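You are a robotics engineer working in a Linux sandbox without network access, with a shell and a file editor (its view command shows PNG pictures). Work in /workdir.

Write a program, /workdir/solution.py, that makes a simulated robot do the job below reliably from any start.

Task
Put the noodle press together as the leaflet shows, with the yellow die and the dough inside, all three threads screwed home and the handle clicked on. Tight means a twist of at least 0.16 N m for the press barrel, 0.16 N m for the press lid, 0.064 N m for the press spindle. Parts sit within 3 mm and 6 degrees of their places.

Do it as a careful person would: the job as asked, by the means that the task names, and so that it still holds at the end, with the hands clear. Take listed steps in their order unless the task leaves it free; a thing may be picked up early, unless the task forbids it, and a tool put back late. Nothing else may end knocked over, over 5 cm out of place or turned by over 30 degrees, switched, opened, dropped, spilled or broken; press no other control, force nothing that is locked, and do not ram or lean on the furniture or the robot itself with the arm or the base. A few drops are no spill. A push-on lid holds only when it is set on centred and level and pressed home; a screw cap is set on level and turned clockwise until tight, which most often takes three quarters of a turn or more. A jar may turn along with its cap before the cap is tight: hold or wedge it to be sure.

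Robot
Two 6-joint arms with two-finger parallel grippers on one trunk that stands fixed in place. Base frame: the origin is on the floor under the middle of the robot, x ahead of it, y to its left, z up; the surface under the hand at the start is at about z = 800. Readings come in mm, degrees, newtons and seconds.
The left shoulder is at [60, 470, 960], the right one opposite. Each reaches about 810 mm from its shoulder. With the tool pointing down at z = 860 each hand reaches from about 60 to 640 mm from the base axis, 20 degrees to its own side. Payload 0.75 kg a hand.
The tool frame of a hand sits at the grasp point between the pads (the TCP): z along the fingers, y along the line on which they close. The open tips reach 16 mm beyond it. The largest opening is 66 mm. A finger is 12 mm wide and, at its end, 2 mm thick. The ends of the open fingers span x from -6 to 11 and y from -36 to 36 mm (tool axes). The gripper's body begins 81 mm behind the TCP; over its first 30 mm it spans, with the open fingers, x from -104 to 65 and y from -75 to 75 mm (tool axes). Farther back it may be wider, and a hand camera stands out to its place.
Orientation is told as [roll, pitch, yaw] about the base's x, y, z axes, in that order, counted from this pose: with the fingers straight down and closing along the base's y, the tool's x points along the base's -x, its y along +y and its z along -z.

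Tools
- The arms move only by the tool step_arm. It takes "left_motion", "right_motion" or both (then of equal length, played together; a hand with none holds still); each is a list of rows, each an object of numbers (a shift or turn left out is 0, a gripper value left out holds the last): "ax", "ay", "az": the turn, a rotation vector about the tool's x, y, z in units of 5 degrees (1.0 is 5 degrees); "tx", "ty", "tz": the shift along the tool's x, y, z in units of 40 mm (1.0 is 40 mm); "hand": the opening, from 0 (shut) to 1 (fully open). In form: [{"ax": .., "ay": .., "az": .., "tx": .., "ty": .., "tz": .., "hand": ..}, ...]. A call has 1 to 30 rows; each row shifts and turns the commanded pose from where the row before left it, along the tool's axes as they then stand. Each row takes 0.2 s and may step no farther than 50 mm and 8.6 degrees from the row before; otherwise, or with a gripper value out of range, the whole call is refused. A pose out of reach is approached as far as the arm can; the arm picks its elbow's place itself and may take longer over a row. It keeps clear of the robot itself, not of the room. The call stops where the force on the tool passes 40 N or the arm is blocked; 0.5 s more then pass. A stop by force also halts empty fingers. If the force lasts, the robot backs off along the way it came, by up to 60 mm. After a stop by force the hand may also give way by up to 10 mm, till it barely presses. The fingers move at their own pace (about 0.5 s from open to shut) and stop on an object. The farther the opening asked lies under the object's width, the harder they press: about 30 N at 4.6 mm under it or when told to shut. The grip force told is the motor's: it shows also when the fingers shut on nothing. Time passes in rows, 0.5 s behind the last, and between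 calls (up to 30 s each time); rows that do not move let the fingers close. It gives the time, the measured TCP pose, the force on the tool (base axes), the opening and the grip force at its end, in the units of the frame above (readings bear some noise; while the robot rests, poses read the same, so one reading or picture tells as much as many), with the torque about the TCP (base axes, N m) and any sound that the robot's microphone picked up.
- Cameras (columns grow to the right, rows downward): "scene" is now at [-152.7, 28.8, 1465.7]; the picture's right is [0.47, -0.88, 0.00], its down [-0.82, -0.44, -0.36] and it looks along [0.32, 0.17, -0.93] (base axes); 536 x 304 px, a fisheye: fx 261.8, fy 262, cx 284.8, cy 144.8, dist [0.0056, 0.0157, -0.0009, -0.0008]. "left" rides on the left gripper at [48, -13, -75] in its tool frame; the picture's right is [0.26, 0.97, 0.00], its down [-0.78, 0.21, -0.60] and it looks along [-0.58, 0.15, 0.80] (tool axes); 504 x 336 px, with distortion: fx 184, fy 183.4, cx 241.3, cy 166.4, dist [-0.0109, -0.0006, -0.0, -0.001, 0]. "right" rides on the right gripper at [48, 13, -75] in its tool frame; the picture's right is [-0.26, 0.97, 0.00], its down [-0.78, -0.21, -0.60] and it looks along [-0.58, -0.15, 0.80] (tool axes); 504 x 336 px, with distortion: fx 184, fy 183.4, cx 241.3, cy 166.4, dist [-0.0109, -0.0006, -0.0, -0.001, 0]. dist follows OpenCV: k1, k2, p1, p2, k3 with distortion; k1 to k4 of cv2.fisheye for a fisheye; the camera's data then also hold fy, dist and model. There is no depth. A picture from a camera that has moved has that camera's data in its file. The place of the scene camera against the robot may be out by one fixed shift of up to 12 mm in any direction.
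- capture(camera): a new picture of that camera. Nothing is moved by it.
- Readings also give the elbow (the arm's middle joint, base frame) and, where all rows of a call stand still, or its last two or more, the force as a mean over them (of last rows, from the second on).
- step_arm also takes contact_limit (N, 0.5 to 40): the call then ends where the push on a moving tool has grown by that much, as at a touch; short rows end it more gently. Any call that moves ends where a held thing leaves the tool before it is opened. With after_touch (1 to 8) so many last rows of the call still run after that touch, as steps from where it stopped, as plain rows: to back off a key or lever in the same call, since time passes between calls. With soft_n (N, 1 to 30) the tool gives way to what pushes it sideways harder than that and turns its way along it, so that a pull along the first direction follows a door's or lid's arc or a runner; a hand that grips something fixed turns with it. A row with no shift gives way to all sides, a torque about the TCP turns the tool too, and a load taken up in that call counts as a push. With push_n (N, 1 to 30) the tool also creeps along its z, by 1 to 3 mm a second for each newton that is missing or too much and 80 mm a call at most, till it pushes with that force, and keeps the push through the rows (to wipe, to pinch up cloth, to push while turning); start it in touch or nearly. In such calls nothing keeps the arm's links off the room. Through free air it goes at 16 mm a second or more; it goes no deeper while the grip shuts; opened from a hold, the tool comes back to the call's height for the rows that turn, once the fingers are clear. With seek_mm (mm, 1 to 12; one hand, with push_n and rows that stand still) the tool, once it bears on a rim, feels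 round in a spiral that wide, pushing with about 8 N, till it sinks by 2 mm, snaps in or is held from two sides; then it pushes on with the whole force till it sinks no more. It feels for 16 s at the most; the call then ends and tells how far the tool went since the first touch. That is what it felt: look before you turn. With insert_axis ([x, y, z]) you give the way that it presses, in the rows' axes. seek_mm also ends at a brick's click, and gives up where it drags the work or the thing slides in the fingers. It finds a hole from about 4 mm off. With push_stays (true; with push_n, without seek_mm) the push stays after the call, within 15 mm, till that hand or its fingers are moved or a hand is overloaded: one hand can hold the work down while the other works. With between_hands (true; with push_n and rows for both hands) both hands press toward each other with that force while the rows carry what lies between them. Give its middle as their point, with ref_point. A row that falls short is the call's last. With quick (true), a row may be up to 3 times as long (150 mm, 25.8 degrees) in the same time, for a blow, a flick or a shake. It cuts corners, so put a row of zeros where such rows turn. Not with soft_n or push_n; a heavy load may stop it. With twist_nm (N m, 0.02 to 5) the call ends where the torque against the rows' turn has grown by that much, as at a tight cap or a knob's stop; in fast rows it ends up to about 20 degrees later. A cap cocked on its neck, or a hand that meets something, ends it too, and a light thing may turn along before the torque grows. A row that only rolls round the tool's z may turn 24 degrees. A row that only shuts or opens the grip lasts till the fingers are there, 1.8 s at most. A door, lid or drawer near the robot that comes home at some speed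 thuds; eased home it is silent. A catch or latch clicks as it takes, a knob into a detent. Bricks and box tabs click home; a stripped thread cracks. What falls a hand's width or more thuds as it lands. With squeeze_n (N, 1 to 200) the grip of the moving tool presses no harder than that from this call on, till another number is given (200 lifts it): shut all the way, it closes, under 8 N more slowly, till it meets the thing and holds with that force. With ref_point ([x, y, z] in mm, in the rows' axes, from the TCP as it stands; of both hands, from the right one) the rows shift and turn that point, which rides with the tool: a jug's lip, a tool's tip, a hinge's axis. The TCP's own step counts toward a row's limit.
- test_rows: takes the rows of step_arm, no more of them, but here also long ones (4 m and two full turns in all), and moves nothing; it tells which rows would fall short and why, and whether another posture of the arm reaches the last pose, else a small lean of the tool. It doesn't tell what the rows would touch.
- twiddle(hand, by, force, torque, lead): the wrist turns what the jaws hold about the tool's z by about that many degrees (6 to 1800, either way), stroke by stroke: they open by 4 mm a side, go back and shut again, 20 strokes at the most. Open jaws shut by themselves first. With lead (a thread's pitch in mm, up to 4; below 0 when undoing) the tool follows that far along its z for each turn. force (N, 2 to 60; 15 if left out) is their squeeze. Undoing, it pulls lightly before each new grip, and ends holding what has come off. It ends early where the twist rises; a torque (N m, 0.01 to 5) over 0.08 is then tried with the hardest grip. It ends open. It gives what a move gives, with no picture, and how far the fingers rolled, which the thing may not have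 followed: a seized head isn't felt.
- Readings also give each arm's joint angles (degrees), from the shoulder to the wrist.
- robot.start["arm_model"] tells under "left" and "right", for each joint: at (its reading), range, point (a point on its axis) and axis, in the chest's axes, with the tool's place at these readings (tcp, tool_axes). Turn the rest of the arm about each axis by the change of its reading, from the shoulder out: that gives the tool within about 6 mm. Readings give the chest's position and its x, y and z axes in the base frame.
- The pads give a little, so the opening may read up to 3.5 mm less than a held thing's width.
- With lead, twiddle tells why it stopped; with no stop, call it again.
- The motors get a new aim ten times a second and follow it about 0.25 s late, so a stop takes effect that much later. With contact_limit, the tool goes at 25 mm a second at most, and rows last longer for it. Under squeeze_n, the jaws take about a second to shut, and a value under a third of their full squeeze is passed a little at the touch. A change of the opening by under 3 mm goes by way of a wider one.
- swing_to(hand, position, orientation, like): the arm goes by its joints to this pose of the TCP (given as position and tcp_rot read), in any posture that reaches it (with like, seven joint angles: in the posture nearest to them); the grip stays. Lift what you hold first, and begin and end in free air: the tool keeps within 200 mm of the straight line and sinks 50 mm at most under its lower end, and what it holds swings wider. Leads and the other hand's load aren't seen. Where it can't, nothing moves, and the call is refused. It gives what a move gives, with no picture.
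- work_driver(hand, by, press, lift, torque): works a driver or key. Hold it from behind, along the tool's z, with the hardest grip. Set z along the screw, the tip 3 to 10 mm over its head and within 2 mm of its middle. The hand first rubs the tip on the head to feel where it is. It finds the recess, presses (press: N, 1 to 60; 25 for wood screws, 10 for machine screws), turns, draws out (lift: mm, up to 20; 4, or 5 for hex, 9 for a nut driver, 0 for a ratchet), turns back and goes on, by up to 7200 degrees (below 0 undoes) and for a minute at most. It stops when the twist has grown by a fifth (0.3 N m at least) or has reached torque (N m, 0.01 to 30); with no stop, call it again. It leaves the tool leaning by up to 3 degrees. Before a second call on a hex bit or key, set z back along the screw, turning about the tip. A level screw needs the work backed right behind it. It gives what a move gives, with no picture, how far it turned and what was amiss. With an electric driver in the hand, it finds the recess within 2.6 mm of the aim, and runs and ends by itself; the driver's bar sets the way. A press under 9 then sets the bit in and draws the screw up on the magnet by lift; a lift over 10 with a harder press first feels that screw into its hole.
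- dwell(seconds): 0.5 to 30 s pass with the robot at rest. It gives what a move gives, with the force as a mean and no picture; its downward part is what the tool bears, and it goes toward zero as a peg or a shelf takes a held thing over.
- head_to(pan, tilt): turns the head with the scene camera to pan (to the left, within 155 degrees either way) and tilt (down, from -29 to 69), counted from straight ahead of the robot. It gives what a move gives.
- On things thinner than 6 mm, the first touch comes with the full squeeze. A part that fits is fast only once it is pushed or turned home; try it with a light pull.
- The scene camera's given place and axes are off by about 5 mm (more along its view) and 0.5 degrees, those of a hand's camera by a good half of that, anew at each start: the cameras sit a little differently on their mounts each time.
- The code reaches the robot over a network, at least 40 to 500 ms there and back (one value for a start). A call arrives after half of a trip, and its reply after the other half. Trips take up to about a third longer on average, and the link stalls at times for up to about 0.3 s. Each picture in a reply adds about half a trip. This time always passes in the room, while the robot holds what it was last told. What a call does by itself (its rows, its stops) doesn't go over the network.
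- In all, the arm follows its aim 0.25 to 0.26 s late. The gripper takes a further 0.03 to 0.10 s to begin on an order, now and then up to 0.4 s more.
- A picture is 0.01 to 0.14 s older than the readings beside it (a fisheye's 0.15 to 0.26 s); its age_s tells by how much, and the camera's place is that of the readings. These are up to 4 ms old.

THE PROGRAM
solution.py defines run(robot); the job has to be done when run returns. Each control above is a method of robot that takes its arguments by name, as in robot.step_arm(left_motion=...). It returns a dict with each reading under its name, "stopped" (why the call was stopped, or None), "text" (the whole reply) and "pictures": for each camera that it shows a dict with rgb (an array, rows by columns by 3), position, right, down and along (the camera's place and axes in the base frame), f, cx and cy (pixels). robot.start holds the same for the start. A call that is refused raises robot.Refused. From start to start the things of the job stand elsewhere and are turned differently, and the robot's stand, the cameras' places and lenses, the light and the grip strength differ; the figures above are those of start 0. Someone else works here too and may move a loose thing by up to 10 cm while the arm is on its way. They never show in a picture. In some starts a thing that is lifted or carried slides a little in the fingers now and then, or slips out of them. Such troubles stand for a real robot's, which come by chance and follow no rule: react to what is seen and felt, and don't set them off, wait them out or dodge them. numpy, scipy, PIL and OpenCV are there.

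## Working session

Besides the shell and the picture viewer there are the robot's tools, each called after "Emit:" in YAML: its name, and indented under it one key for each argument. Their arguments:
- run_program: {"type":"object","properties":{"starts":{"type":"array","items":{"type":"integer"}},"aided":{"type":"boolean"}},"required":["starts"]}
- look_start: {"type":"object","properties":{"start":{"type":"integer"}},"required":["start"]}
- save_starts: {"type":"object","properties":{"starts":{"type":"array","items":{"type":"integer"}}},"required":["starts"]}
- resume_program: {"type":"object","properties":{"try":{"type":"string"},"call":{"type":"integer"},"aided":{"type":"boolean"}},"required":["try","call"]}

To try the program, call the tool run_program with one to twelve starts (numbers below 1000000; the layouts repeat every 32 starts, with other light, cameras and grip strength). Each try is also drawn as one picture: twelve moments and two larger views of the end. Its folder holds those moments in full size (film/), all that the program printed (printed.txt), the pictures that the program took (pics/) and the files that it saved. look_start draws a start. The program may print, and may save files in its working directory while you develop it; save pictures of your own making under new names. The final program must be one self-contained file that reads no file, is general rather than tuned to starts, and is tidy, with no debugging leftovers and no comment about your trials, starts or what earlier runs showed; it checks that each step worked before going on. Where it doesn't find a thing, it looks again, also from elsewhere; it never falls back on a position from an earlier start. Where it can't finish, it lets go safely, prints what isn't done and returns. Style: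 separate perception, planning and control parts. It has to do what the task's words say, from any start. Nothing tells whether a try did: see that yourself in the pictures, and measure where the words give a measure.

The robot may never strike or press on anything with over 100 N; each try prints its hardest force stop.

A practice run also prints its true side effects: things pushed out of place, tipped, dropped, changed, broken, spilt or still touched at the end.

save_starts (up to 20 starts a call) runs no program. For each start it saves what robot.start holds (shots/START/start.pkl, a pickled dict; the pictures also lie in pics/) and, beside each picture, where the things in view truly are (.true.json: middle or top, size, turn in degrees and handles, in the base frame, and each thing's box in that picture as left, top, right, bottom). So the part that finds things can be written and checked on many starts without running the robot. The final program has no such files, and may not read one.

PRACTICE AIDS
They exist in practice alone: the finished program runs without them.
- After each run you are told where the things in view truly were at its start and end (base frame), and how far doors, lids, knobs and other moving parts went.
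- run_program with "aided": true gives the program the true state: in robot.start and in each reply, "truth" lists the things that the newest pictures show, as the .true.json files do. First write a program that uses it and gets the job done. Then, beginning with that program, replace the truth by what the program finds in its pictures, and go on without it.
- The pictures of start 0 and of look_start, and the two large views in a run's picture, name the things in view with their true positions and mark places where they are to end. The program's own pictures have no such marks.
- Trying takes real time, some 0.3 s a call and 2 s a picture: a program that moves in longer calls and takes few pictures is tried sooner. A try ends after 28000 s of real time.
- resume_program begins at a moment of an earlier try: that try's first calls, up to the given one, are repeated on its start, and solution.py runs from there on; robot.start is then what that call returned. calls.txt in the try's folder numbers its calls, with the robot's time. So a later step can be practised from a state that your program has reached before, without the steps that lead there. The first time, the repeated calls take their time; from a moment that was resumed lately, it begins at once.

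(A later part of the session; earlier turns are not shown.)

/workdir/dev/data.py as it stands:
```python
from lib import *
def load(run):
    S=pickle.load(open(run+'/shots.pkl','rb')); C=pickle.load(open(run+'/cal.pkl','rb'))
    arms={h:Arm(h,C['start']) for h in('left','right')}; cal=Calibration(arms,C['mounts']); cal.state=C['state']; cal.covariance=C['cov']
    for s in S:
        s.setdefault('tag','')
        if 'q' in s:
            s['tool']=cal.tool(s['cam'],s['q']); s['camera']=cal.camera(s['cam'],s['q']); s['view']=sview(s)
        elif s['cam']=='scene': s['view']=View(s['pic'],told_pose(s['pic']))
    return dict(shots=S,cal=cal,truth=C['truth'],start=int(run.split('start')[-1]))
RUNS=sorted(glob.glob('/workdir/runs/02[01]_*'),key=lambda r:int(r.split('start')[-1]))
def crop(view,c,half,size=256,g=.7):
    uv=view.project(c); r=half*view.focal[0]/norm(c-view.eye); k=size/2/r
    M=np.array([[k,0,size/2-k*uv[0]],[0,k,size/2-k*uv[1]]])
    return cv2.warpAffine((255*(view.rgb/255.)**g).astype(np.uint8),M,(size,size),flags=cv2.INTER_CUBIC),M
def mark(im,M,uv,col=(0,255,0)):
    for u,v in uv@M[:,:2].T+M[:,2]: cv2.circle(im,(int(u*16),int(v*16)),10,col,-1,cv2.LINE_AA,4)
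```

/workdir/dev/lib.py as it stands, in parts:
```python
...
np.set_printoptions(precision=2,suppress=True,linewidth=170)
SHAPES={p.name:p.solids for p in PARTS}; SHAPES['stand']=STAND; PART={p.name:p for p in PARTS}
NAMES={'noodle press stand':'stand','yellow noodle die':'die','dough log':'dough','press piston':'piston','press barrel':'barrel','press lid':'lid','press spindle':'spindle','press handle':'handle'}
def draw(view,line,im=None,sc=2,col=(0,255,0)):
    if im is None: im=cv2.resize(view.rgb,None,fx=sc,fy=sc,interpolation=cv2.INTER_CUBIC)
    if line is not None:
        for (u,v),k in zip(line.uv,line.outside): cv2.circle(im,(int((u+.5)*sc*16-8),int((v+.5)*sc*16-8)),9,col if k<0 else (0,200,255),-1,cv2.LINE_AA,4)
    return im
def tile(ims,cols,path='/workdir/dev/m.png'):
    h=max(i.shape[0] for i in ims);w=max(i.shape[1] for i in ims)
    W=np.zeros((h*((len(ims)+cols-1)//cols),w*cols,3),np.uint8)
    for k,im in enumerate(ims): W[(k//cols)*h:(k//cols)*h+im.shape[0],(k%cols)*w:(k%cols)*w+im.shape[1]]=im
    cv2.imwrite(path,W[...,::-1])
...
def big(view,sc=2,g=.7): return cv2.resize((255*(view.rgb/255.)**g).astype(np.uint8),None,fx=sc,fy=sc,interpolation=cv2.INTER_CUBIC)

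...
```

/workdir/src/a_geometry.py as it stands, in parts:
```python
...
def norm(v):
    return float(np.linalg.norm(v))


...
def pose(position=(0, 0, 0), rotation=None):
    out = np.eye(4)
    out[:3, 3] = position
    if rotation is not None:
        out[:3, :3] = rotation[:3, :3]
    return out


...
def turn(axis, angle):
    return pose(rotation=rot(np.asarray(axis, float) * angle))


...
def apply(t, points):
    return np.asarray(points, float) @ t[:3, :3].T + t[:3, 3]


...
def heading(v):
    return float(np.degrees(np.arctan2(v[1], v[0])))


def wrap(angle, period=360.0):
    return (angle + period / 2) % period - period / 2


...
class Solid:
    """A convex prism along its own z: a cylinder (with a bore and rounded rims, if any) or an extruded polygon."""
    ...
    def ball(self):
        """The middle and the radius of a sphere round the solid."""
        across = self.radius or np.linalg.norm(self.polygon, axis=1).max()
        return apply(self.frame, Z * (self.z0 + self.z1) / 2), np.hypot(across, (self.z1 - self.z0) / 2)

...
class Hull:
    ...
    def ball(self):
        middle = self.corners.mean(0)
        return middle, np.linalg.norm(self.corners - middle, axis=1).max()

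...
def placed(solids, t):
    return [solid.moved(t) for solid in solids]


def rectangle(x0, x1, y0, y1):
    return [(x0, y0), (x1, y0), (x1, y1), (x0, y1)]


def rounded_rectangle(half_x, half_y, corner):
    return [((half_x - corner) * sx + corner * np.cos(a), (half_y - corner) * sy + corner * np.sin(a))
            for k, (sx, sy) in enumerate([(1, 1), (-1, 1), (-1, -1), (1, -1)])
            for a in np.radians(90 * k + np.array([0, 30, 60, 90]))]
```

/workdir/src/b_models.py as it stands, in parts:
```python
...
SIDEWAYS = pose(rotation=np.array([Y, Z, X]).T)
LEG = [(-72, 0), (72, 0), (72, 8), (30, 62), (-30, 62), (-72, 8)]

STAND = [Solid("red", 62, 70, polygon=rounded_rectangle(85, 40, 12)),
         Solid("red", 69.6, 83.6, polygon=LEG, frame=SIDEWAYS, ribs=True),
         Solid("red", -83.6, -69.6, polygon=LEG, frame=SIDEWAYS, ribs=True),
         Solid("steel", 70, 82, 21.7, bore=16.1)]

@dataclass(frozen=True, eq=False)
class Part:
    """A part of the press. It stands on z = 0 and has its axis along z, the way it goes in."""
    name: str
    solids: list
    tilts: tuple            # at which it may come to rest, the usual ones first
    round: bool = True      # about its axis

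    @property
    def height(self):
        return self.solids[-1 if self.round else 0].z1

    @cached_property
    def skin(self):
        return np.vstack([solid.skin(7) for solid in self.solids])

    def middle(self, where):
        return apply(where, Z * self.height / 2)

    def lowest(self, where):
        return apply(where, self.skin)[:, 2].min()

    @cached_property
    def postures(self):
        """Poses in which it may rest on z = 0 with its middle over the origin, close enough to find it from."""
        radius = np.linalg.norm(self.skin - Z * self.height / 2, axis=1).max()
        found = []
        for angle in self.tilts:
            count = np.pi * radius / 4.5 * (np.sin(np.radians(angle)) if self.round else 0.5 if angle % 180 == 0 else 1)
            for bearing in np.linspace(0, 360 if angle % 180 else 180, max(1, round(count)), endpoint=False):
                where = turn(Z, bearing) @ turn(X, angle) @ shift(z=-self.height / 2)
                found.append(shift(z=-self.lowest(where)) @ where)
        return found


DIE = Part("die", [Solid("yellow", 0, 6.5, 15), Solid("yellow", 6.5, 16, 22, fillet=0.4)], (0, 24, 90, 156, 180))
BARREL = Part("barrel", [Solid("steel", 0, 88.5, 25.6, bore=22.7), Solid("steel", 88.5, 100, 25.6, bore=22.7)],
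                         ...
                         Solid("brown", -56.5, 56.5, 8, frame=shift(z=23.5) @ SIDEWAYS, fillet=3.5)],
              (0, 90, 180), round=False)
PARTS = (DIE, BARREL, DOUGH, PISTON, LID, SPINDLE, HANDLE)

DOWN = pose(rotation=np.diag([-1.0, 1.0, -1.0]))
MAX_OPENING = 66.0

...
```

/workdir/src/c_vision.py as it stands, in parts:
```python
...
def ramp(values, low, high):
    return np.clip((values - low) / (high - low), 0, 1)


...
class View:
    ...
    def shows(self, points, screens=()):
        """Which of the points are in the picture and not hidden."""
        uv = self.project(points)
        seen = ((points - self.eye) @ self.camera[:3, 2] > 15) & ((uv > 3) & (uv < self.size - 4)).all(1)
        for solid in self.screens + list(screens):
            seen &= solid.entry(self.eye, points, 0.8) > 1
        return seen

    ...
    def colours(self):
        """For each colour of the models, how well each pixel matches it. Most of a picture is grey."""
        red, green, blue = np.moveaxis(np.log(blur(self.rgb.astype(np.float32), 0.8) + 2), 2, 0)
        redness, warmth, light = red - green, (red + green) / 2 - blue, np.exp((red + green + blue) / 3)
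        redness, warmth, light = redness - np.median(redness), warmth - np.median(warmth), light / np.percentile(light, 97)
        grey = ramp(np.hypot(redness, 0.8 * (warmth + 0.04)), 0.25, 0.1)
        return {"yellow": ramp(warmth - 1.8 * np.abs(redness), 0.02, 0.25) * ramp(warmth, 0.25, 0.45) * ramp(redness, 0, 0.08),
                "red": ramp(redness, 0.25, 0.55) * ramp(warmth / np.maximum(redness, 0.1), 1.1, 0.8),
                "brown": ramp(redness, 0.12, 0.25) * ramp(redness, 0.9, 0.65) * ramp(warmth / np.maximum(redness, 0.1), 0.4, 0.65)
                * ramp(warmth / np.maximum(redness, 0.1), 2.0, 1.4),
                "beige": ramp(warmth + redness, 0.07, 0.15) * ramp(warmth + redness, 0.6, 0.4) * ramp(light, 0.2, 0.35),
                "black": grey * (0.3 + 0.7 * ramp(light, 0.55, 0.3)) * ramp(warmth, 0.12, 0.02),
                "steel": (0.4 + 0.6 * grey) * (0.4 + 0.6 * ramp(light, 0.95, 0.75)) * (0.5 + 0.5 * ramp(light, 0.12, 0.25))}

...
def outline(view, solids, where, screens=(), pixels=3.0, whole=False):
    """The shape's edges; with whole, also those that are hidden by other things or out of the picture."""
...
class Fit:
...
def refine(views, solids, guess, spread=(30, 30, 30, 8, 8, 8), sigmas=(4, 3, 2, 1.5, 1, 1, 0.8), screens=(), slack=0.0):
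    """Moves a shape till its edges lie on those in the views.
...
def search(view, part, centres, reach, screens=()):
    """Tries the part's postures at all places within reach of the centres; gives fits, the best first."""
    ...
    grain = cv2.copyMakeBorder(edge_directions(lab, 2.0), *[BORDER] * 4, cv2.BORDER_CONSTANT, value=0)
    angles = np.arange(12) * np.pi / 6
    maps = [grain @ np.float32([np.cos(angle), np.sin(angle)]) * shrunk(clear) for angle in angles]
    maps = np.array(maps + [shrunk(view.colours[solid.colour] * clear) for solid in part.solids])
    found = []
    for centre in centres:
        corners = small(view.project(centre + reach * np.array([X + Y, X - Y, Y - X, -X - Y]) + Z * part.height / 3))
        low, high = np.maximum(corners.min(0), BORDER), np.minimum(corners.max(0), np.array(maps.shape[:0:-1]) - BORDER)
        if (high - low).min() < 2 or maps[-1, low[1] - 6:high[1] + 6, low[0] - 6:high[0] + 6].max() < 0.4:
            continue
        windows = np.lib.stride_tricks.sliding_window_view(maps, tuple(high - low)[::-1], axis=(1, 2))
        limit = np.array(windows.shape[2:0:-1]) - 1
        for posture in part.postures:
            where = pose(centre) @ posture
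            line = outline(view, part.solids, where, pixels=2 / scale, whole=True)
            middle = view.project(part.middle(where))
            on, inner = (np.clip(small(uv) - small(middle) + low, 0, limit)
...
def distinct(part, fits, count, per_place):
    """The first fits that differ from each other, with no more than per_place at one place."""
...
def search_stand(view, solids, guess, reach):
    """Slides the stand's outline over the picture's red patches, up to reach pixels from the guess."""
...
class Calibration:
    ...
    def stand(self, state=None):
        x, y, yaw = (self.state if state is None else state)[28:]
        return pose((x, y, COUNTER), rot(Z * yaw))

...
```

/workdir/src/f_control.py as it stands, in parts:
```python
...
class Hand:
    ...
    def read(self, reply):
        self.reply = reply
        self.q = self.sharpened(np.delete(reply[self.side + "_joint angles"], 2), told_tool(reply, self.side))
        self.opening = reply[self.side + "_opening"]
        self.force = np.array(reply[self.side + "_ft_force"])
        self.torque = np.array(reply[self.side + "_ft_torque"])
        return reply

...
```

View /workdir/dev/m.png

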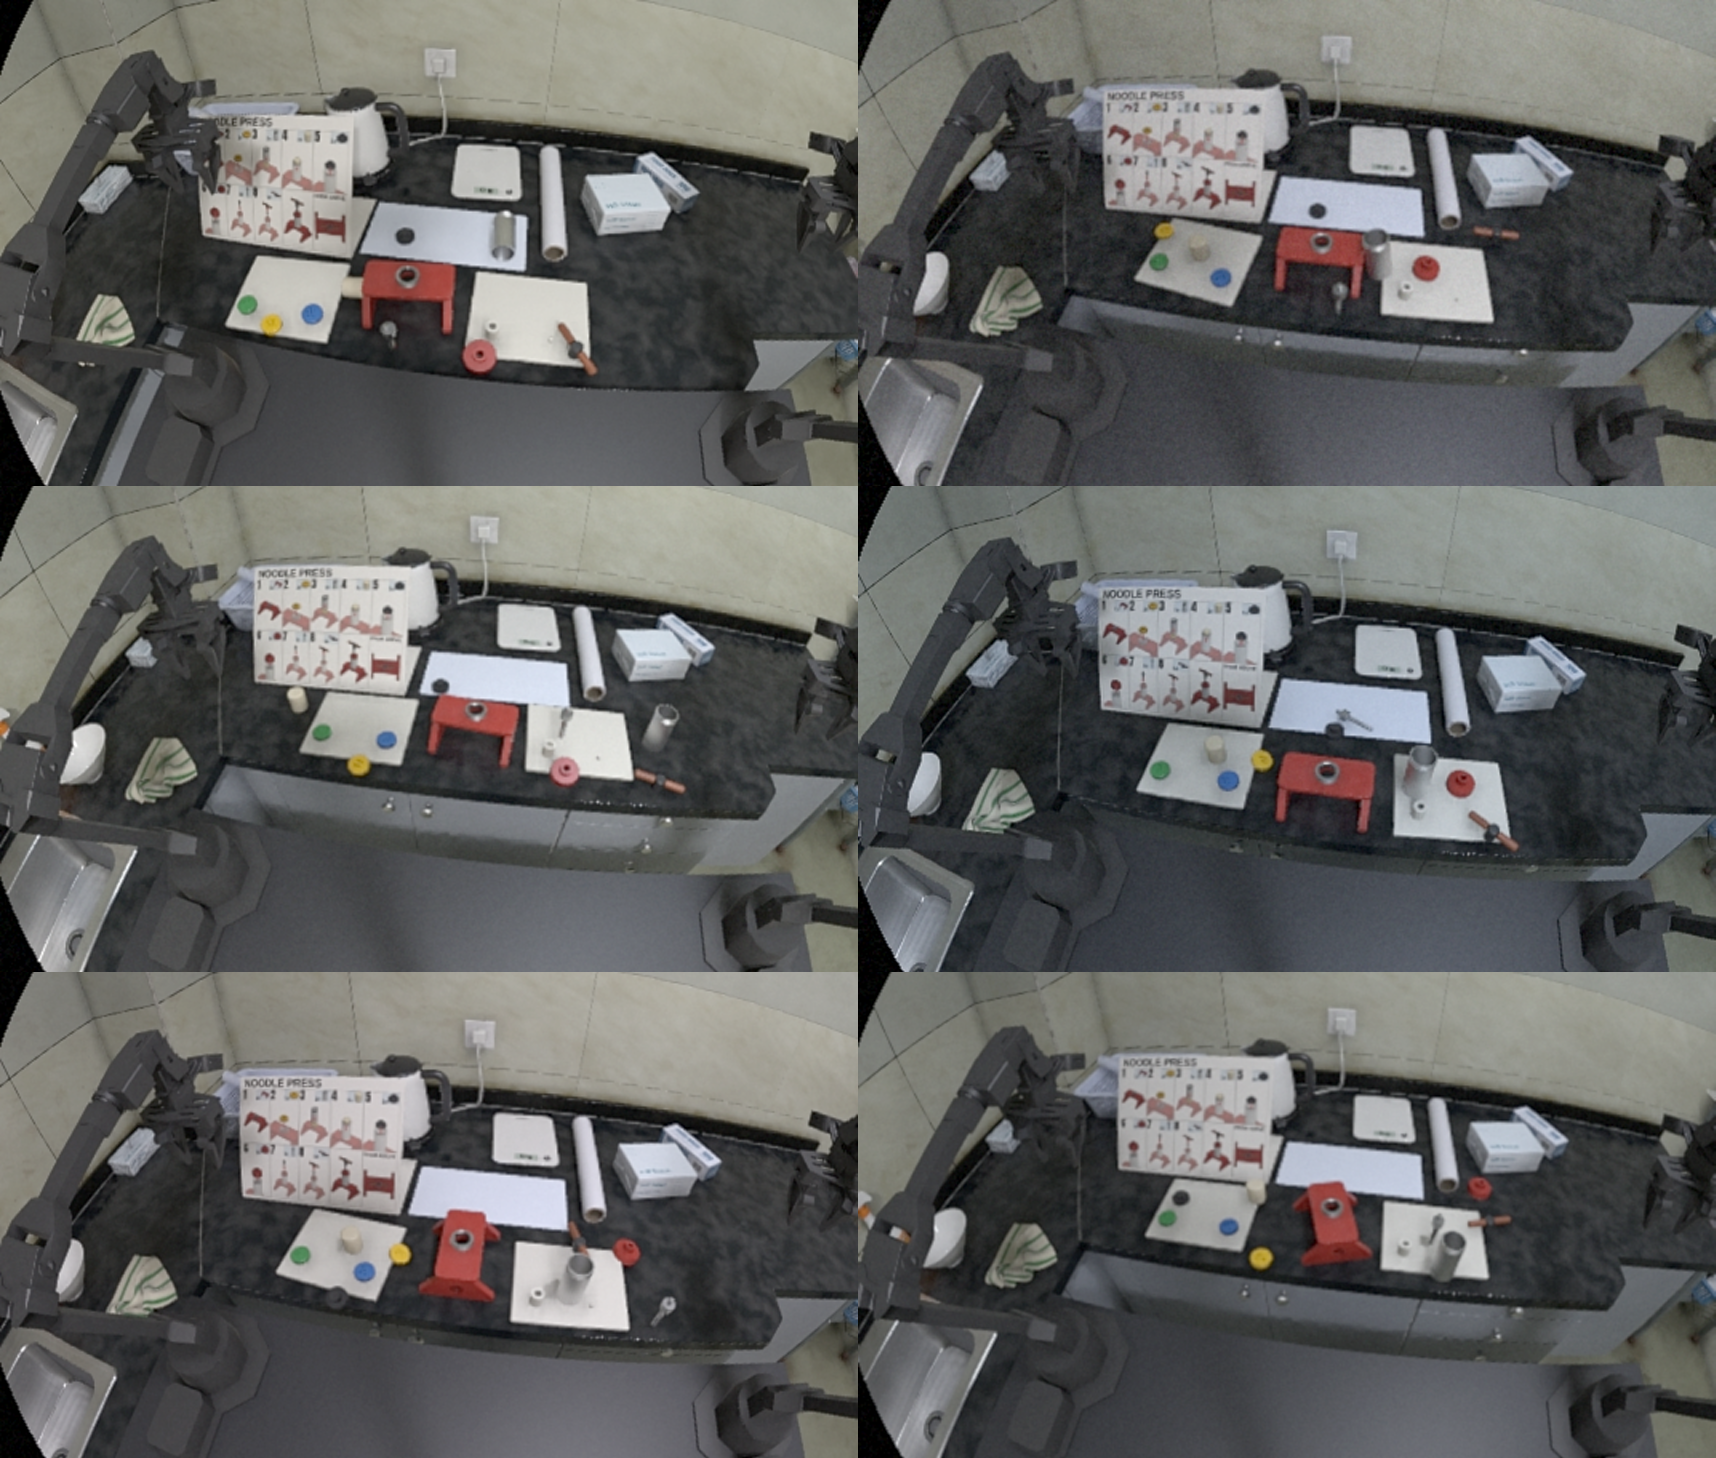

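```bash
cd /workdir/dev; export OMP_NUM_THREADS=1 OPENBLAS_NUM_THREADS=1; cat > v0.py <<'E'
from data import *
ims=[]
d=load([r for r in RUNS if r.endswith('start28')][0])
S=[s for s in d['shots'] if s['tag'] in('arc','over','park')]
for k in (1,2,4,6,7,8,0,9,11,13,14,15):
    s=S[k]; im=(255*(s['view'].rgb/255.)**.7).astype(np.uint8); cv2.putText(im,f"{s['cam']} {s['tag']} {s['view'].eye.round()}",(3,330),0,.45,(255,255,0)); ims.append(im)
tile(ims,3)
E
python3 v0.py
```

```text
(no output)
```

View /workdir/dev/m.png

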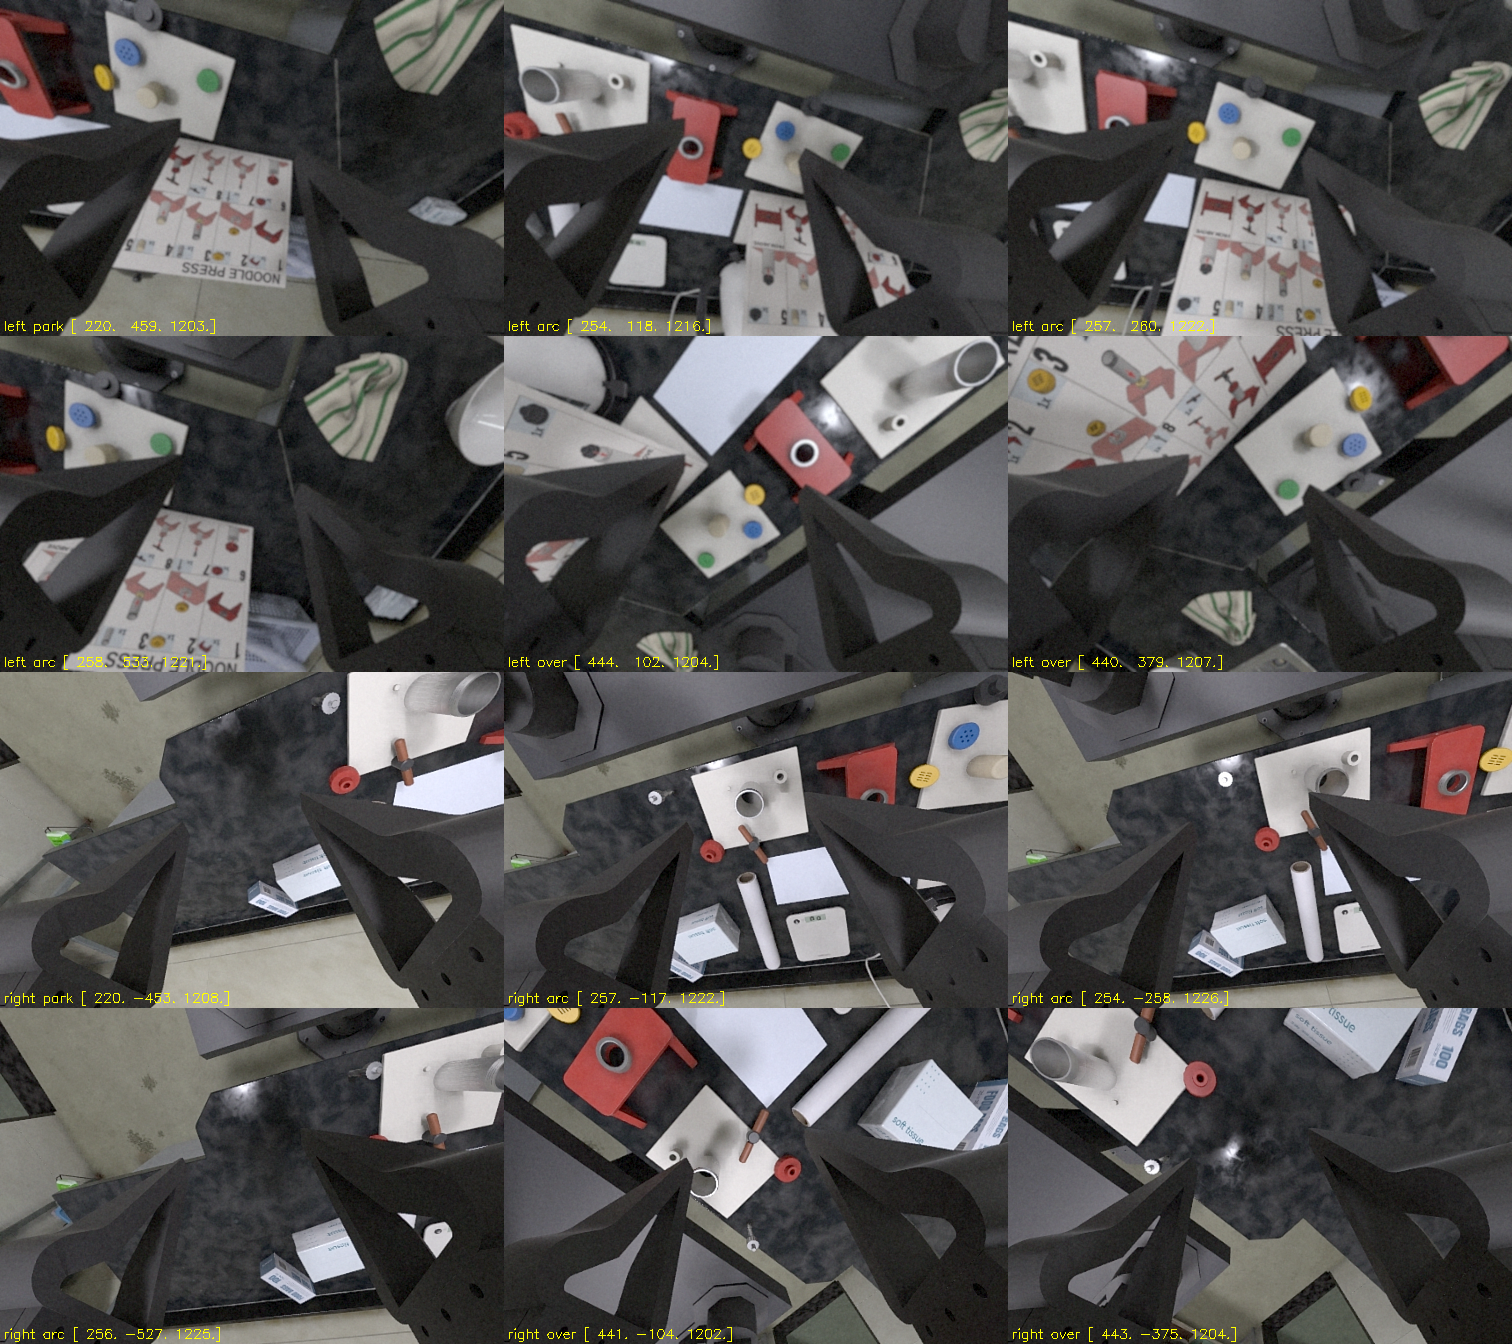

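```bash
cd /workdir/dev; export OMP_NUM_THREADS=1 OPENBLAS_NUM_THREADS=1; cat > v0.py <<'E'
from data import *
ims=[]
LEAF=[Solid("white",-210,210,polygon=[(-96,0),(96,0),(0,265)],frame=SIDEWAYS,ribs=True)]
for r in RUNS:
    d=load(r)
    if d['start'] not in (0,4,22): continue
    T=d['truth']; t=T['noodle press leaflet']; print(t)
    w=pose(np.array(t['centre'])-Z*132.5,rot(Z*t['yaw']))
    v=[s for s in d['shots'] if s['tag']=='head'][0]['view']
    t=T['stand']; st=pose(np.array(t['centre'])-Z*41,rot(Z*t['yaw'])); f=refine([v],STAND,search_stand(v,STAND,st,10),spread=(15,15,15,.7,.7,3),sigmas=(2,1.5,1,.8))
    v.camera=pose(st[:3,3]-f.pose[:3,3])@v.camera
    for vv in [v]+[[s for s in d['shots'] if s['tag']=='arc'][0]['view']]:
        im=draw(vv,outline(vv,LEAF,w),big(vv,2)); ims.append(im[:420,:700] if vv is v else im[250:,300:])
    c=[s for s in d['shots'] if s['tag']=='over' and s['cam']=='right'][0]['view']
    print([k for k in T],T['white draining board'])
tile(ims,2)
E
python3 v0.py
```

```text
{'name': 'noodle press leaflet', 'centre': [533.0, 526.0, 933.0], 'size': [420.0, 193.0, 265.0], 'yaw': -92.0, 'tilt': 0, 'foot_top_z': [800.0, 1065.0]}
['stand', 'die', 'dough', 'piston', 'barrel', 'lid', 'spindle', 'handle', 'noodle press leaflet', 'blue noodle die', 'white draining board', 'green noodle die', 'carton flap', 'full tissue pack', 'kettle lid', 'kettle switch', 'food bag carton', 'large folded baking paper sheet', 'unwrapped baking paper roll', 'kitchen scale', 'kettle', 'kettle base', 'kitchen scale tare button'] {'name': 'white draining board', 'centre': [311.0, 424.0, 805.0], 'size': [230.0, 190.0, 10.0], 'yaw': -88.0, 'tilt': 0, 'foot_top_z': [800.0, 810.0]}
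{'name': 'noodle press leaflet', 'centre': [640.0, 435.0, 933.0], 'size': [420.0, 193.0, 265.0], 'yaw': -90.0, 'tilt': 0, 'foot_top_z': [800.0, 1065.0]}
['stand', 'die', 'dough', 'piston', 'barrel', 'lid', 'spindle', 'handle', 'white draining board', 'blue noodle die', 'green noodle die', 'large folded baking paper sheet', 'noodle press leaflet', 'kitchen scale tare button', 'kettle', 'kettle lid', 'kettle switch', 'dish cloth', 'unwrapped baking paper roll', 'kitchen scale', 'full tissue pack', 'kettle base', 'top drawer', 'carton flap', 'second drawer'] {'name': 'white draining board', 'centre': [417.0, 334.0, 805.0], 'size': [230.0, 190.0, 10.0], 'yaw': -97.0, 'tilt': 0, 'foot_top_z': [800.0, 810.0]}
{'name': 'noodle press leaflet', 'centre': [590.0, 435.0, 933.0], 'size': [420.0, 193.0, 265.0], 'yaw': -90.0, 'tilt': 0, 'foot_top_z': [800.0, 1065.0]}
['stand', 'die', 'dough', 'piston', 'barrel', 'lid', 'spindle', 'handle', 'white draining board', 'blue noodle die', 'green noodle die', 'large folded baking paper sheet', 'noodle press leaflet', 'kettle switch', 'dish cloth', 'kettle lid', 'unwrapped baking paper roll', 'kitchen scale', 'kitchen scale tare button', 'full tissue pack', 'kettle', 'kettle base', 'top drawer'] {'name': 'white draining board', 'centre': [363.0, -190.0, 820.0], 'size': [230.0, 190.0, 40.0], 'yaw': -89.0, 'tilt': 0, 'foot_top_z': [800.0, 840.0]}
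```

View /workdir/dev/m.png

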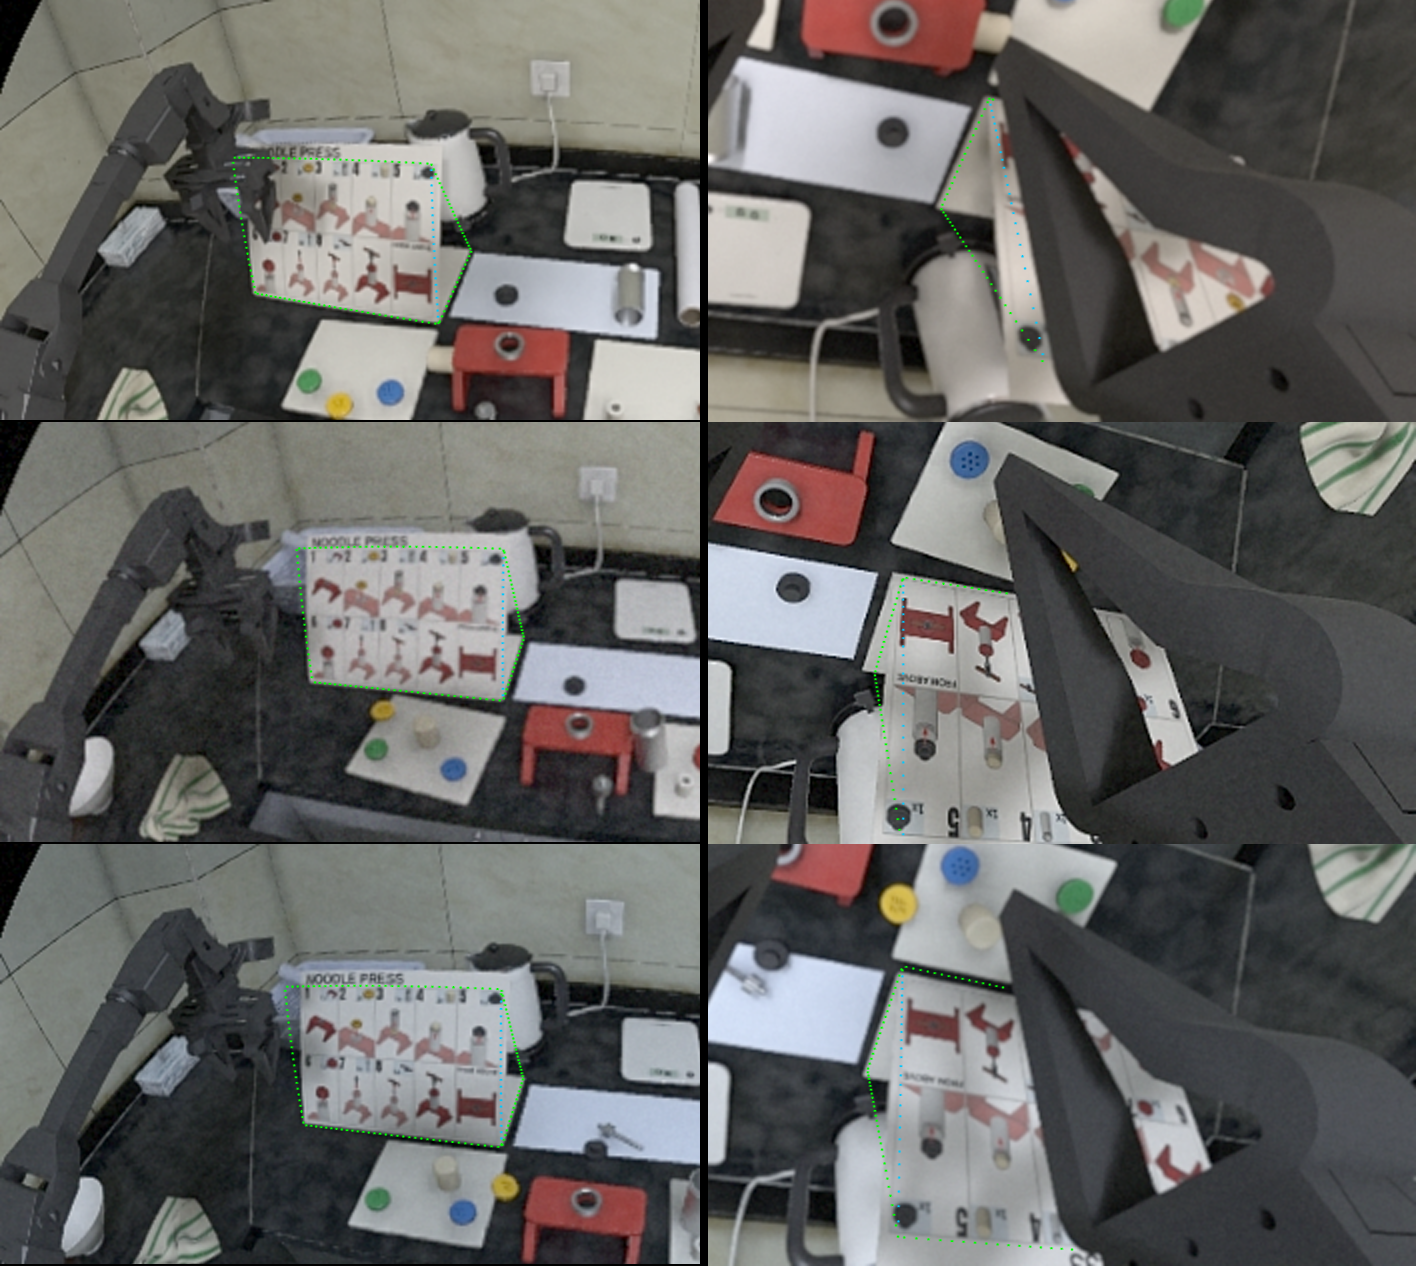

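```bash
cd /workdir; export OMP_NUM_THREADS=1 OPENBLAS_NUM_THREADS=1; python3 - <<'E'
import re
p='src/b_models.py'; s=open(p).read()
old=s[s.index('STAND = [Solid'):s.index('@dataclass(frozen=True, eq=False)')]
s=s.replace(old,'\n')
s=s.replace('''    """A part of the press. It stands on z = 0 and has its axis along z, the way it goes in."""
    name: str
    solids: list
    tilts: tuple            # at which it may come to rest, the usual ones first
    round: bool = True      # about its axis

    @property
    def height(self):
        return self.solids[-1 if self.round else 0].z1

    @cached_property
    def skin(self):
        return np.vstack([solid.skin(7) for solid in self.solids])
''','''    """A thing on the counter. It stands on z = 0; a part of the press has its axis along z, the way it goes in."""
    name: str
    solids: list
    tilts: tuple = (0,)     # at which it may come to rest
    turns: float = 0.0      # the range of turns about its axis that look different

    @cached_property
    def skin(self):
        return np.vstack([solid.skin(max(7, solid.ball[1] / 8)) for solid in self.solids])

    @cached_property
    def height(self):
        return self.skin[:, 2].max()
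''')
s=s.replace('''            count = np.pi * radius / 4.5 * (np.sin(np.radians(angle)) if self.round else 0.5 if angle % 180 == 0 else 1)
            for bearing in np.linspace(0, 360 if angle % 180 else 180, max(1, round(count)), endpoint=False):
''','''            span = 360 if angle % 180 else self.turns
            count = np.radians(span) * radius / 9 * (1 if self.turns else np.sin(np.radians(angle)))
            for bearing in np.linspace(-span / 2, span / 2, max(1, round(count)), endpoint=False):
''')
s=s.replace('''DIE = Part(''','''STAND = Part("stand", [Solid("red", 62, 70, polygon=rounded_rectangle(85, 40, 12)),
                       Solid("red", 69.6, 83.6, polygon=LEG, frame=SIDEWAYS, ribs=True),
                       Solid("red", -83.6, -69.6, polygon=LEG, frame=SIDEWAYS, ribs=True),
                       Solid("steel", 70, 82, 21.7, bore=16.1)], turns=180)
DIE = Part(''')
s=s.replace("(0, 90, 180), round=False)","(0, 90, 180), turns=180)")
s=s.replace('''
DOWN = pose(''','''
LEAFLET = Part("leaflet", [Solid("white", -210, 210, polygon=face, frame=turn(Z, -90) @ SIDEWAYS, ribs=True)
                           for face in (rectangle(-96, 96, 0, 1), [(-96, 0), (-95, 0), (39, 265), (38, 265)])], turns=30)
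HOLDER = Part("holder", [Solid("white", 0, 30, 12, bore=6)])

DOWN = pose(''')
open(p,'w').write(s)
p='src/c_vision.py'; s=open(p).read()
s=s.replace('''                "black": grey''','''                "white": ramp(np.hypot(redness, 0.8 * warmth), 0.35, 0.2) * ramp(light, 0.2, 0.4),
                "black": grey''')
open(p,'w').write(s)
p='dev/lib.py'; s=open(p).read()
s=s.replace("SHAPES['stand']=STAND;","SHAPES['stand']=STAND.solids;")
open(p,'w').write(s)
E
cat > dev/v0.py <<'E'
from data import *
cv2.setNumThreads(1)
def grid(x0,x1,y0,y1,step,z): return [np.array([x,y,z]) for x in np.arange(x0+step/2,x1+step/2,step) for y in np.arange(y0+step/2,y1+step/2,step)]
for r in RUNS[int(sys.argv[1])::2]:
    d=load(r); T=d['truth']
    v=[s for s in d['shots'] if s['tag']=='head'][0]['view']; out=[]
    for P,name,C,reach in((STAND,'stand',grid(200,650,-300,600,150,800),75),(LEAFLET,'noodle press leaflet',grid(400,800,200,700,100,800),50)):
        t0=time.process_time()
        F=distinct(P,search(v,P,C,reach),4,1); R=[refine([v],P.solids,x.pose,spread=(15,15,5,.7,.7,5),sigmas=(3,2,1.5,1,.8)) for x in F]
        t=T[name]; c=np.array(t['centre'])[:2]
        out.append(f"{P.name} {time.process_time()-t0:.1f}s "+' '.join(f"{a.score:.2f}>{b.score:.2f}({norm(b.pose[:2,3]-c):.0f},{wrap(heading(b.pose[:3,0])-t['yaw'],90):.0f})" for a,b in zip(F,R)))
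    print(d['start'],*out,flush=True)
E
cd dev; (python3 v0.py 0 > /tmp/a0 & python3 v0.py 1 > /tmp/a1; wait); cat /tmp/a0 /tmp/a1
```

```text
0 stand 4.1s 0.66>0.79(5,0) 0.19>0.29(37,-4) 0.14>0.19(154,-5) 0.10>0.20(109,-4) leaflet 1.0s 0.55>0.80(14,1) 0.46>0.63(14,-1) 0.41>0.73(8,2) 0.40>0.53(67,0)
2 stand 3.5s 0.76>0.78(8,1) 0.12>0.18(87,-0) 0.11>0.20(56,2) 0.10>0.15(171,12) leaflet 1.0s 0.70>0.90(18,0) 0.61>0.89(20,-0) 0.39>0.39(41,-5) 0.39>0.45(28,-12)
4 stand 4.6s 0.70>0.79(14,2) 0.26>0.71(21,4) 0.19>0.17(115,1) 0.13>0.21(155,-10) leaflet 1.6s 0.62>0.87(6,1) 0.48>0.87(6,1) 0.48>0.60(32,-0) 0.46>0.61(18,-4)
9 stand 3.9s 0.71>0.83(1,-0) 0.17>0.39(17,1) 0.13>0.18(157,-4) 0.13>0.14(187,9) leaflet 1.3s 0.71>0.81(10,0) 0.59>0.80(10,0) 0.43>0.52(216,-0) 0.40>0.50(103,-0)
14 stand 5.2s 0.69>0.82(8,-1) 0.14>0.18(171,16) 0.11>0.14(128,1) 0.10>0.06(90,-42) leaflet 1.5s 0.65>0.87(3,-0) 0.57>0.87(3,-0) 0.53>0.80(5,-1) 0.40>0.51(63,0)
21 stand 4.4s 0.74>0.84(1,-0) 0.15>0.17(73,25) 0.14>0.14(66,-1) 0.13>0.20(168,-14) leaflet 1.3s 0.70>0.81(8,0) 0.56>0.80(9,-0) 0.43>0.54(212,0) 0.38>0.49(101,-1)
26 stand 5.0s 0.70>0.81(15,0) 0.21>0.35(27,3) 0.12>0.18(151,2) 0.12>0.12(176,9) leaflet 1.5s 0.54>0.76(7,1) 0.43>0.76(7,1) 0.38>0.58(74,3) 0.36>0.43(43,-13)
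29 stand 4.2s 0.64>0.77(21,0) 0.17>0.77(22,-1) 0.16>0.73(22,2) 0.14>0.12(106,1) leaflet 1.3s 0.57>0.86(18,0) 0.41>0.72(24,-3) 0.40>0.45(50,-12) 0.39>0.47(48,0)
1 stand 3.6s 0.63>0.77(15,0) 0.12>0.13(38,-0) 0.11>0.15(69,15) 0.11>0.19(69,-4) leaflet 1.5s 0.65>0.83(8,-1) 0.46>0.83(9,-1) 0.41>0.68(17,-2) 0.37>0.43(60,-15)
3 stand 4.9s 0.64>0.78(10,-0) 0.25>0.78(10,-0) 0.13>0.23(117,22) 0.12>0.20(132,14) leaflet 1.6s 0.66>0.80(2,-0) 0.54>0.77(8,-2) 0.35>0.47(41,-13) 0.35>0.47(39,-13)
5 stand 4.9s 0.71>0.80(16,-0) 0.13>0.21(123,-41) 0.11>0.15(148,1) 0.10>0.19(25,40) leaflet 1.6s 0.60>0.86(9,-0) 0.48>0.86(9,-0) 0.46>0.86(9,-0) 0.39>0.56(29,-2)
10 stand 5.1s 0.62>0.78(10,0) 0.25>0.77(9,0) 0.17>0.20(54,-6) 0.15>0.20(53,11) leaflet 1.6s 0.58>0.79(5,-0) 0.54>0.69(26,-4) 0.37>0.42(45,-13) 0.31>0.52(102,-1)
16 stand 5.3s 0.71>0.83(21,-1) 0.17>0.82(21,-1) 0.13>0.16(193,13) 0.12>0.24(25,-8) leaflet 1.7s 0.55>0.80(16,0) 0.42>0.67(8,-4) 0.41>0.80(16,0) 0.36>0.47(49,-13)
22 stand 4.9s 0.73>0.85(4,-0) 0.13>0.17(67,2) 0.11>0.14(176,9) 0.11>0.19(175,9) leaflet 1.6s 0.63>0.88(13,-1) 0.53>0.53(21,-4) 0.35>0.51(65,-2) 0.34>0.42(46,-14)
28 stand 4.3s 0.66>0.73(7,0) 0.19>0.38(19,13) 0.16>0.19(123,-3) 0.14>0.23(50,12) leaflet 1.1s 0.65>0.89(5,-0) 0.50>0.83(6,-3) 0.35>0.53(55,-2) 0.34>0.43(38,-12)
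30 stand 3.8s 0.58>0.74(9,-0) 0.22>0.27(49,-7) 0.19>0.26(119,-15) 0.18>0.24(70,1) leaflet 0.9s 0.68>0.83(7,0) 0.52>0.85(3,-1) 0.48>0.80(13,-6) 0.39>0.58(20,-0)
```

```bash
cd /workdir; export OMP_NUM_THREADS=1 OPENBLAS_NUM_THREADS=1; python3 - <<'E'
p='src/c_vision.py'; s=open(p).read()
s=s.replace("maps[-1, low[1] - 6:high[1] + 6, low[0] - 6:high[0] + 6].max() < 0.4:","maps[12:, low[1] - 6:high[1] + 6, low[0] - 6:high[0] + 6].max((1, 2)).min() < 0.4:")
open(p,'w').write(s)
E
cat > dev/det1.py <<'E'
from data import *
cv2.setNumThreads(1)
def grid(x0,x1,y0,y1,step,z): return [np.array([x,y,z]) for x in np.arange(x0+step/2,x1+step/2,step) for y in np.arange(y0+step/2,y1+step/2,step)]
def witnesses(part,where,views,screens,count=3):
    pts=apply(where,part.skin[::max(1,len(part.skin)//20)])
    seeing=[v for v in views if v.shows(pts,screens).mean()>.8]
    return sorted(seeing,key=lambda v:norm(v.eye-pts[0]))[:count][::-1]
bad=[]
for r in RUNS[int(sys.argv[1])::2]:
    d=load(r); v=[s for s in d['shots'] if s['tag']=='head'][0]['view']; T=d['truth']; out=[]
    if d['start'] in(4,5): continue
    HV=[s['view'] for s in d['shots'] if s['tag'] in('arc','over','park','stand')]
    st=d['cal'].stand(); f=refine([v],STAND.solids,search_stand(v,STAND.solids,st,14),spread=(15,15,15,.7,.7,3),sigmas=(2,1.5,1,.8))
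    v.camera=pose(st[:3,3]-f.pose[:3,3])@v.camera
    lf=refine([v],LEAFLET.solids,search(v,LEAFLET,grid(400,800,200,700,100,800),50)[0].pose,spread=(15,15,5,.7,.7,5),sigmas=(3,2,1.5,1,.8))
    scr=placed(STAND.solids,st)+placed(LEAFLET.solids,lf.pose)
    for P in (DIE,LID,HANDLE,BARREL,DOUGH,PISTON,SPINDLE):
        t0=time.process_time()
        F=search(v,P,grid(180,720,-440,640,180,805),90,scr); t1=time.process_time()
        F=distinct(P,F,12,2); R=[]
        for x in F:
            W=witnesses(P,x.pose,HV,scr)
            R.append(refine([v]+W,P.solids,x.pose,spread=(10,10,6,8,8,8),sigmas=(3,2,1.5,1,.8),screens=scr,slack=3) if W else Fit(x.pose))
        c=np.array(T[P.name]['centre']); ok=np.array([norm(P.middle(x.pose)-c)<22 for x in R])
        a=np.array([x.score for x in F]); b=np.array([x.score for x in R])
        g=lambda a:f"{a[ok].max() if ok.any() else 0:.2f}/{a[~ok].max() if (~ok).any() else 0:.2f}"+('!' if not ok[a.argmax()] else ' ')
        out.append(f"{P.name[:3]} {g(a)}{g(b)}")
        if ok[b.argmax()]: scr=scr+placed(P.solids,R[b.argmax()].pose)
        if (~ok).any() and b[~ok].max()>.4: bad.append((d['start'],P.name,round(b[~ok].max(),2),P.middle(R[int(np.argmax(b*~ok))].pose).round()))
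        if r==RUNS[0]: print(P.name,len(P.postures),t1-t0,time.process_time()-t1)
    print(d['start'],f'{f.score:.2f}',*out,flush=True)
print(*bad,sep='\n')
E
cd dev; (python3 det1.py 0 > /tmp/a0 & python3 det1.py 1 > /tmp/a1; wait); cat /tmp/a0 /tmp/a1
```

```text
die 32 0.1547415390000002 0.5436911969999998
lid 46 0.6270824660000001 2.4388308370000003
handle 81 1.5075070869999996 1.408712597
barrel 49 1.8727086470000014 1.8852981890000002
dough 69 1.1281141999999988 1.104132582
piston 37 1.2340879030000007 1.4728614180000008
spindle 33 1.1611036380000002 1.727207313000001
0 0.79 die 0.89/0.10 0.90/0.10  lid 0.89/0.12 0.48/0.25  han 0.54/0.23 0.72/0.25  bar 0.60/0.58 0.68/0.49  dou 0.23/0.43!0.32/0.29  pis 0.80/0.74 0.86/0.38  spi 0.00/0.43!0.00/0.36!
2 0.80 die 0.88/0.06 0.50/0.08  lid 0.86/0.15 0.82/0.26  han 0.43/0.19 0.71/0.23  bar 0.60/0.52 0.62/0.51  dou 0.62/0.44 0.78/0.19  pis 0.71/0.67 0.52/0.40  spi 0.36/0.43!0.62/0.35 
9 0.83 die 0.95/0.14 0.97/0.05  lid 0.86/0.17 0.74/0.18  han 0.56/0.22 0.59/0.27  bar 0.56/0.56 0.55/0.51  dou 0.72/0.21 0.80/0.15  pis 0.90/0.72 0.93/0.35  spi 0.45/0.47!0.63/0.33 
14 0.81 die 0.87/0.19 0.92/0.07  lid 0.71/0.14 0.37/0.21  han 0.44/0.21 0.65/0.31  bar 0.74/0.60 0.84/0.56  dou 0.86/0.54 0.93/0.38  pis 0.61/0.66!0.88/0.30  spi 0.49/0.40 0.53/0.34 
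21 0.84 die 0.88/0.04 0.91/0.05  lid 0.94/0.16 0.70/0.12  han 0.52/0.23 0.69/0.24  bar 0.67/0.54 0.73/0.55  dou 0.83/0.71 0.86/0.36  pis 0.72/0.70 0.52/0.42  spi 0.40/0.42!0.53/0.41 
26 0.83 die 0.87/0.10 0.94/0.13  lid 0.88/0.17 0.55/0.18  han 0.44/0.19 0.64/0.25  bar 0.55/0.52 0.72/0.51  dou 0.85/0.29 0.90/0.18  pis 0.58/0.64!0.72/0.40  spi 0.42/0.43!0.54/0.33 
29 0.77 die 0.67/0.17 0.93/0.13  lid 0.84/0.21 0.69/0.19  han 0.49/0.21 0.69/0.27  bar 0.63/0.56 0.65/0.60  dou 0.60/0.41 0.71/0.22  pis 0.58/0.65!0.88/0.37  spi 0.42/0.41 0.32/0.27 
(0, 'barrel', np.float64(0.49), array([ 531., -119.,  831.]))
(2, 'barrel', np.float64(0.51), array([ 587., -168.,  829.]))
(2, 'piston', np.float64(0.4), array([ 551., -122.,  827.]))
(9, 'barrel', np.float64(0.51), array([ 535., -171.,  837.]))
(14, 'barrel', np.float64(0.56), array([ 683., -206.,  829.]))
(21, 'barrel', np.float64(0.55), array([ 533., -162.,  832.]))
(21, 'piston', np.float64(0.42), array([ 563., -116.,  825.]))
(21, 'spindle', np.float64(0.41), array([ 763., -487.,  814.]))
(26, 'barrel', np.float64(0.51), array([ 536., -160.,  835.]))
(26, 'piston', np.float64(0.4), array([606.,   9., 823.]))
(29, 'barrel', np.float64(0.6), array([ 639., -164.,  830.]))
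1 0.74 die 0.90/0.11 0.96/0.08  lid 0.87/0.18 0.88/0.11  han 0.51/0.22 0.70/0.29  bar 0.69/0.55 0.73/0.60  dou 0.73/0.44 0.85/0.35  pis 0.62/0.64!0.43/0.36  spi 0.48/0.41 0.37/0.34 
3 0.77 die 0.89/0.08 0.94/0.10  lid 0.82/0.13 0.91/0.23  han 0.53/0.21 0.59/0.25  bar 0.56/0.53 0.68/0.47  dou 0.72/0.31 0.75/0.40  pis 0.73/0.72 0.33/0.41! spi 0.58/0.47 0.61/0.39 
10 0.77 die 0.87/0.05 0.95/0.05  lid 0.00/0.63!0.00/0.25! han 0.48/0.21 0.70/0.23  bar 0.78/0.56 0.79/0.40  dou 0.84/0.82 0.86/0.72  pis 0.87/0.73 0.61/0.38  spi 0.43/0.43!0.61/0.38 
16 0.80 die 0.90/0.22 0.92/0.09  lid 0.90/0.24 0.85/0.22  han 0.45/0.21 0.63/0.25  bar 0.51/0.52!0.74/0.51  dou 0.54/0.22 0.29/0.21  pis 0.89/0.68 0.42/0.47! spi 0.45/0.41 0.66/0.36 
22 0.83 die 0.87/0.23 0.94/0.11  lid 0.90/0.15 0.87/0.30  han 0.45/0.19 0.66/0.22  bar 0.53/0.54!0.59/0.55  dou 0.72/0.39 0.77/0.26  pis 0.42/0.72!0.25/0.39! spi 0.35/0.42!0.50/0.32 
28 0.73 die 0.87/0.17 0.94/0.12  lid 0.85/0.16 0.66/0.19  han 0.19/0.35!0.59/0.31  bar 0.59/0.54 0.69/0.57  dou 0.65/0.52 0.68/0.23  pis 0.67/0.77!0.50/0.48  spi 0.64/0.40 0.57/0.30 
30 0.74 die 0.95/0.27 0.96/0.25  lid 0.91/0.23 0.92/0.15  han 0.33/0.19 0.59/0.25  bar 0.70/0.65 0.71/0.62  dou 0.57/0.43 0.40/0.32  pis 0.68/0.58 0.88/0.31  spi 0.48/0.42 0.65/0.32 
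(1, 'barrel', np.float64(0.6), array([ 633., -118.,  847.]))
(3, 'barrel', np.float64(0.47), array([ 541., -120.,  834.]))
(3, 'dough', np.float64(0.4), array([394., 367., 832.]))
(3, 'piston', np.float64(0.41), array([718., 312., 826.]))
(10, 'dough', np.float64(0.72), array([335., 541., 837.]))
(16, 'barrel', np.float64(0.51), array([ 533., -121.,  831.]))
(16, 'piston', np.float64(0.47), array([551., -76., 822.]))
(22, 'barrel', np.float64(0.55), array([ 587., -218.,  828.]))
(28, 'barrel', np.float64(0.57), array([ 584., -215.,  834.]))
(28, 'piston', np.float64(0.48), array([ 573., -166.,  829.]))
(30, 'barrel', np.float64(0.62), array([ 678., -209.,  832.]))
```

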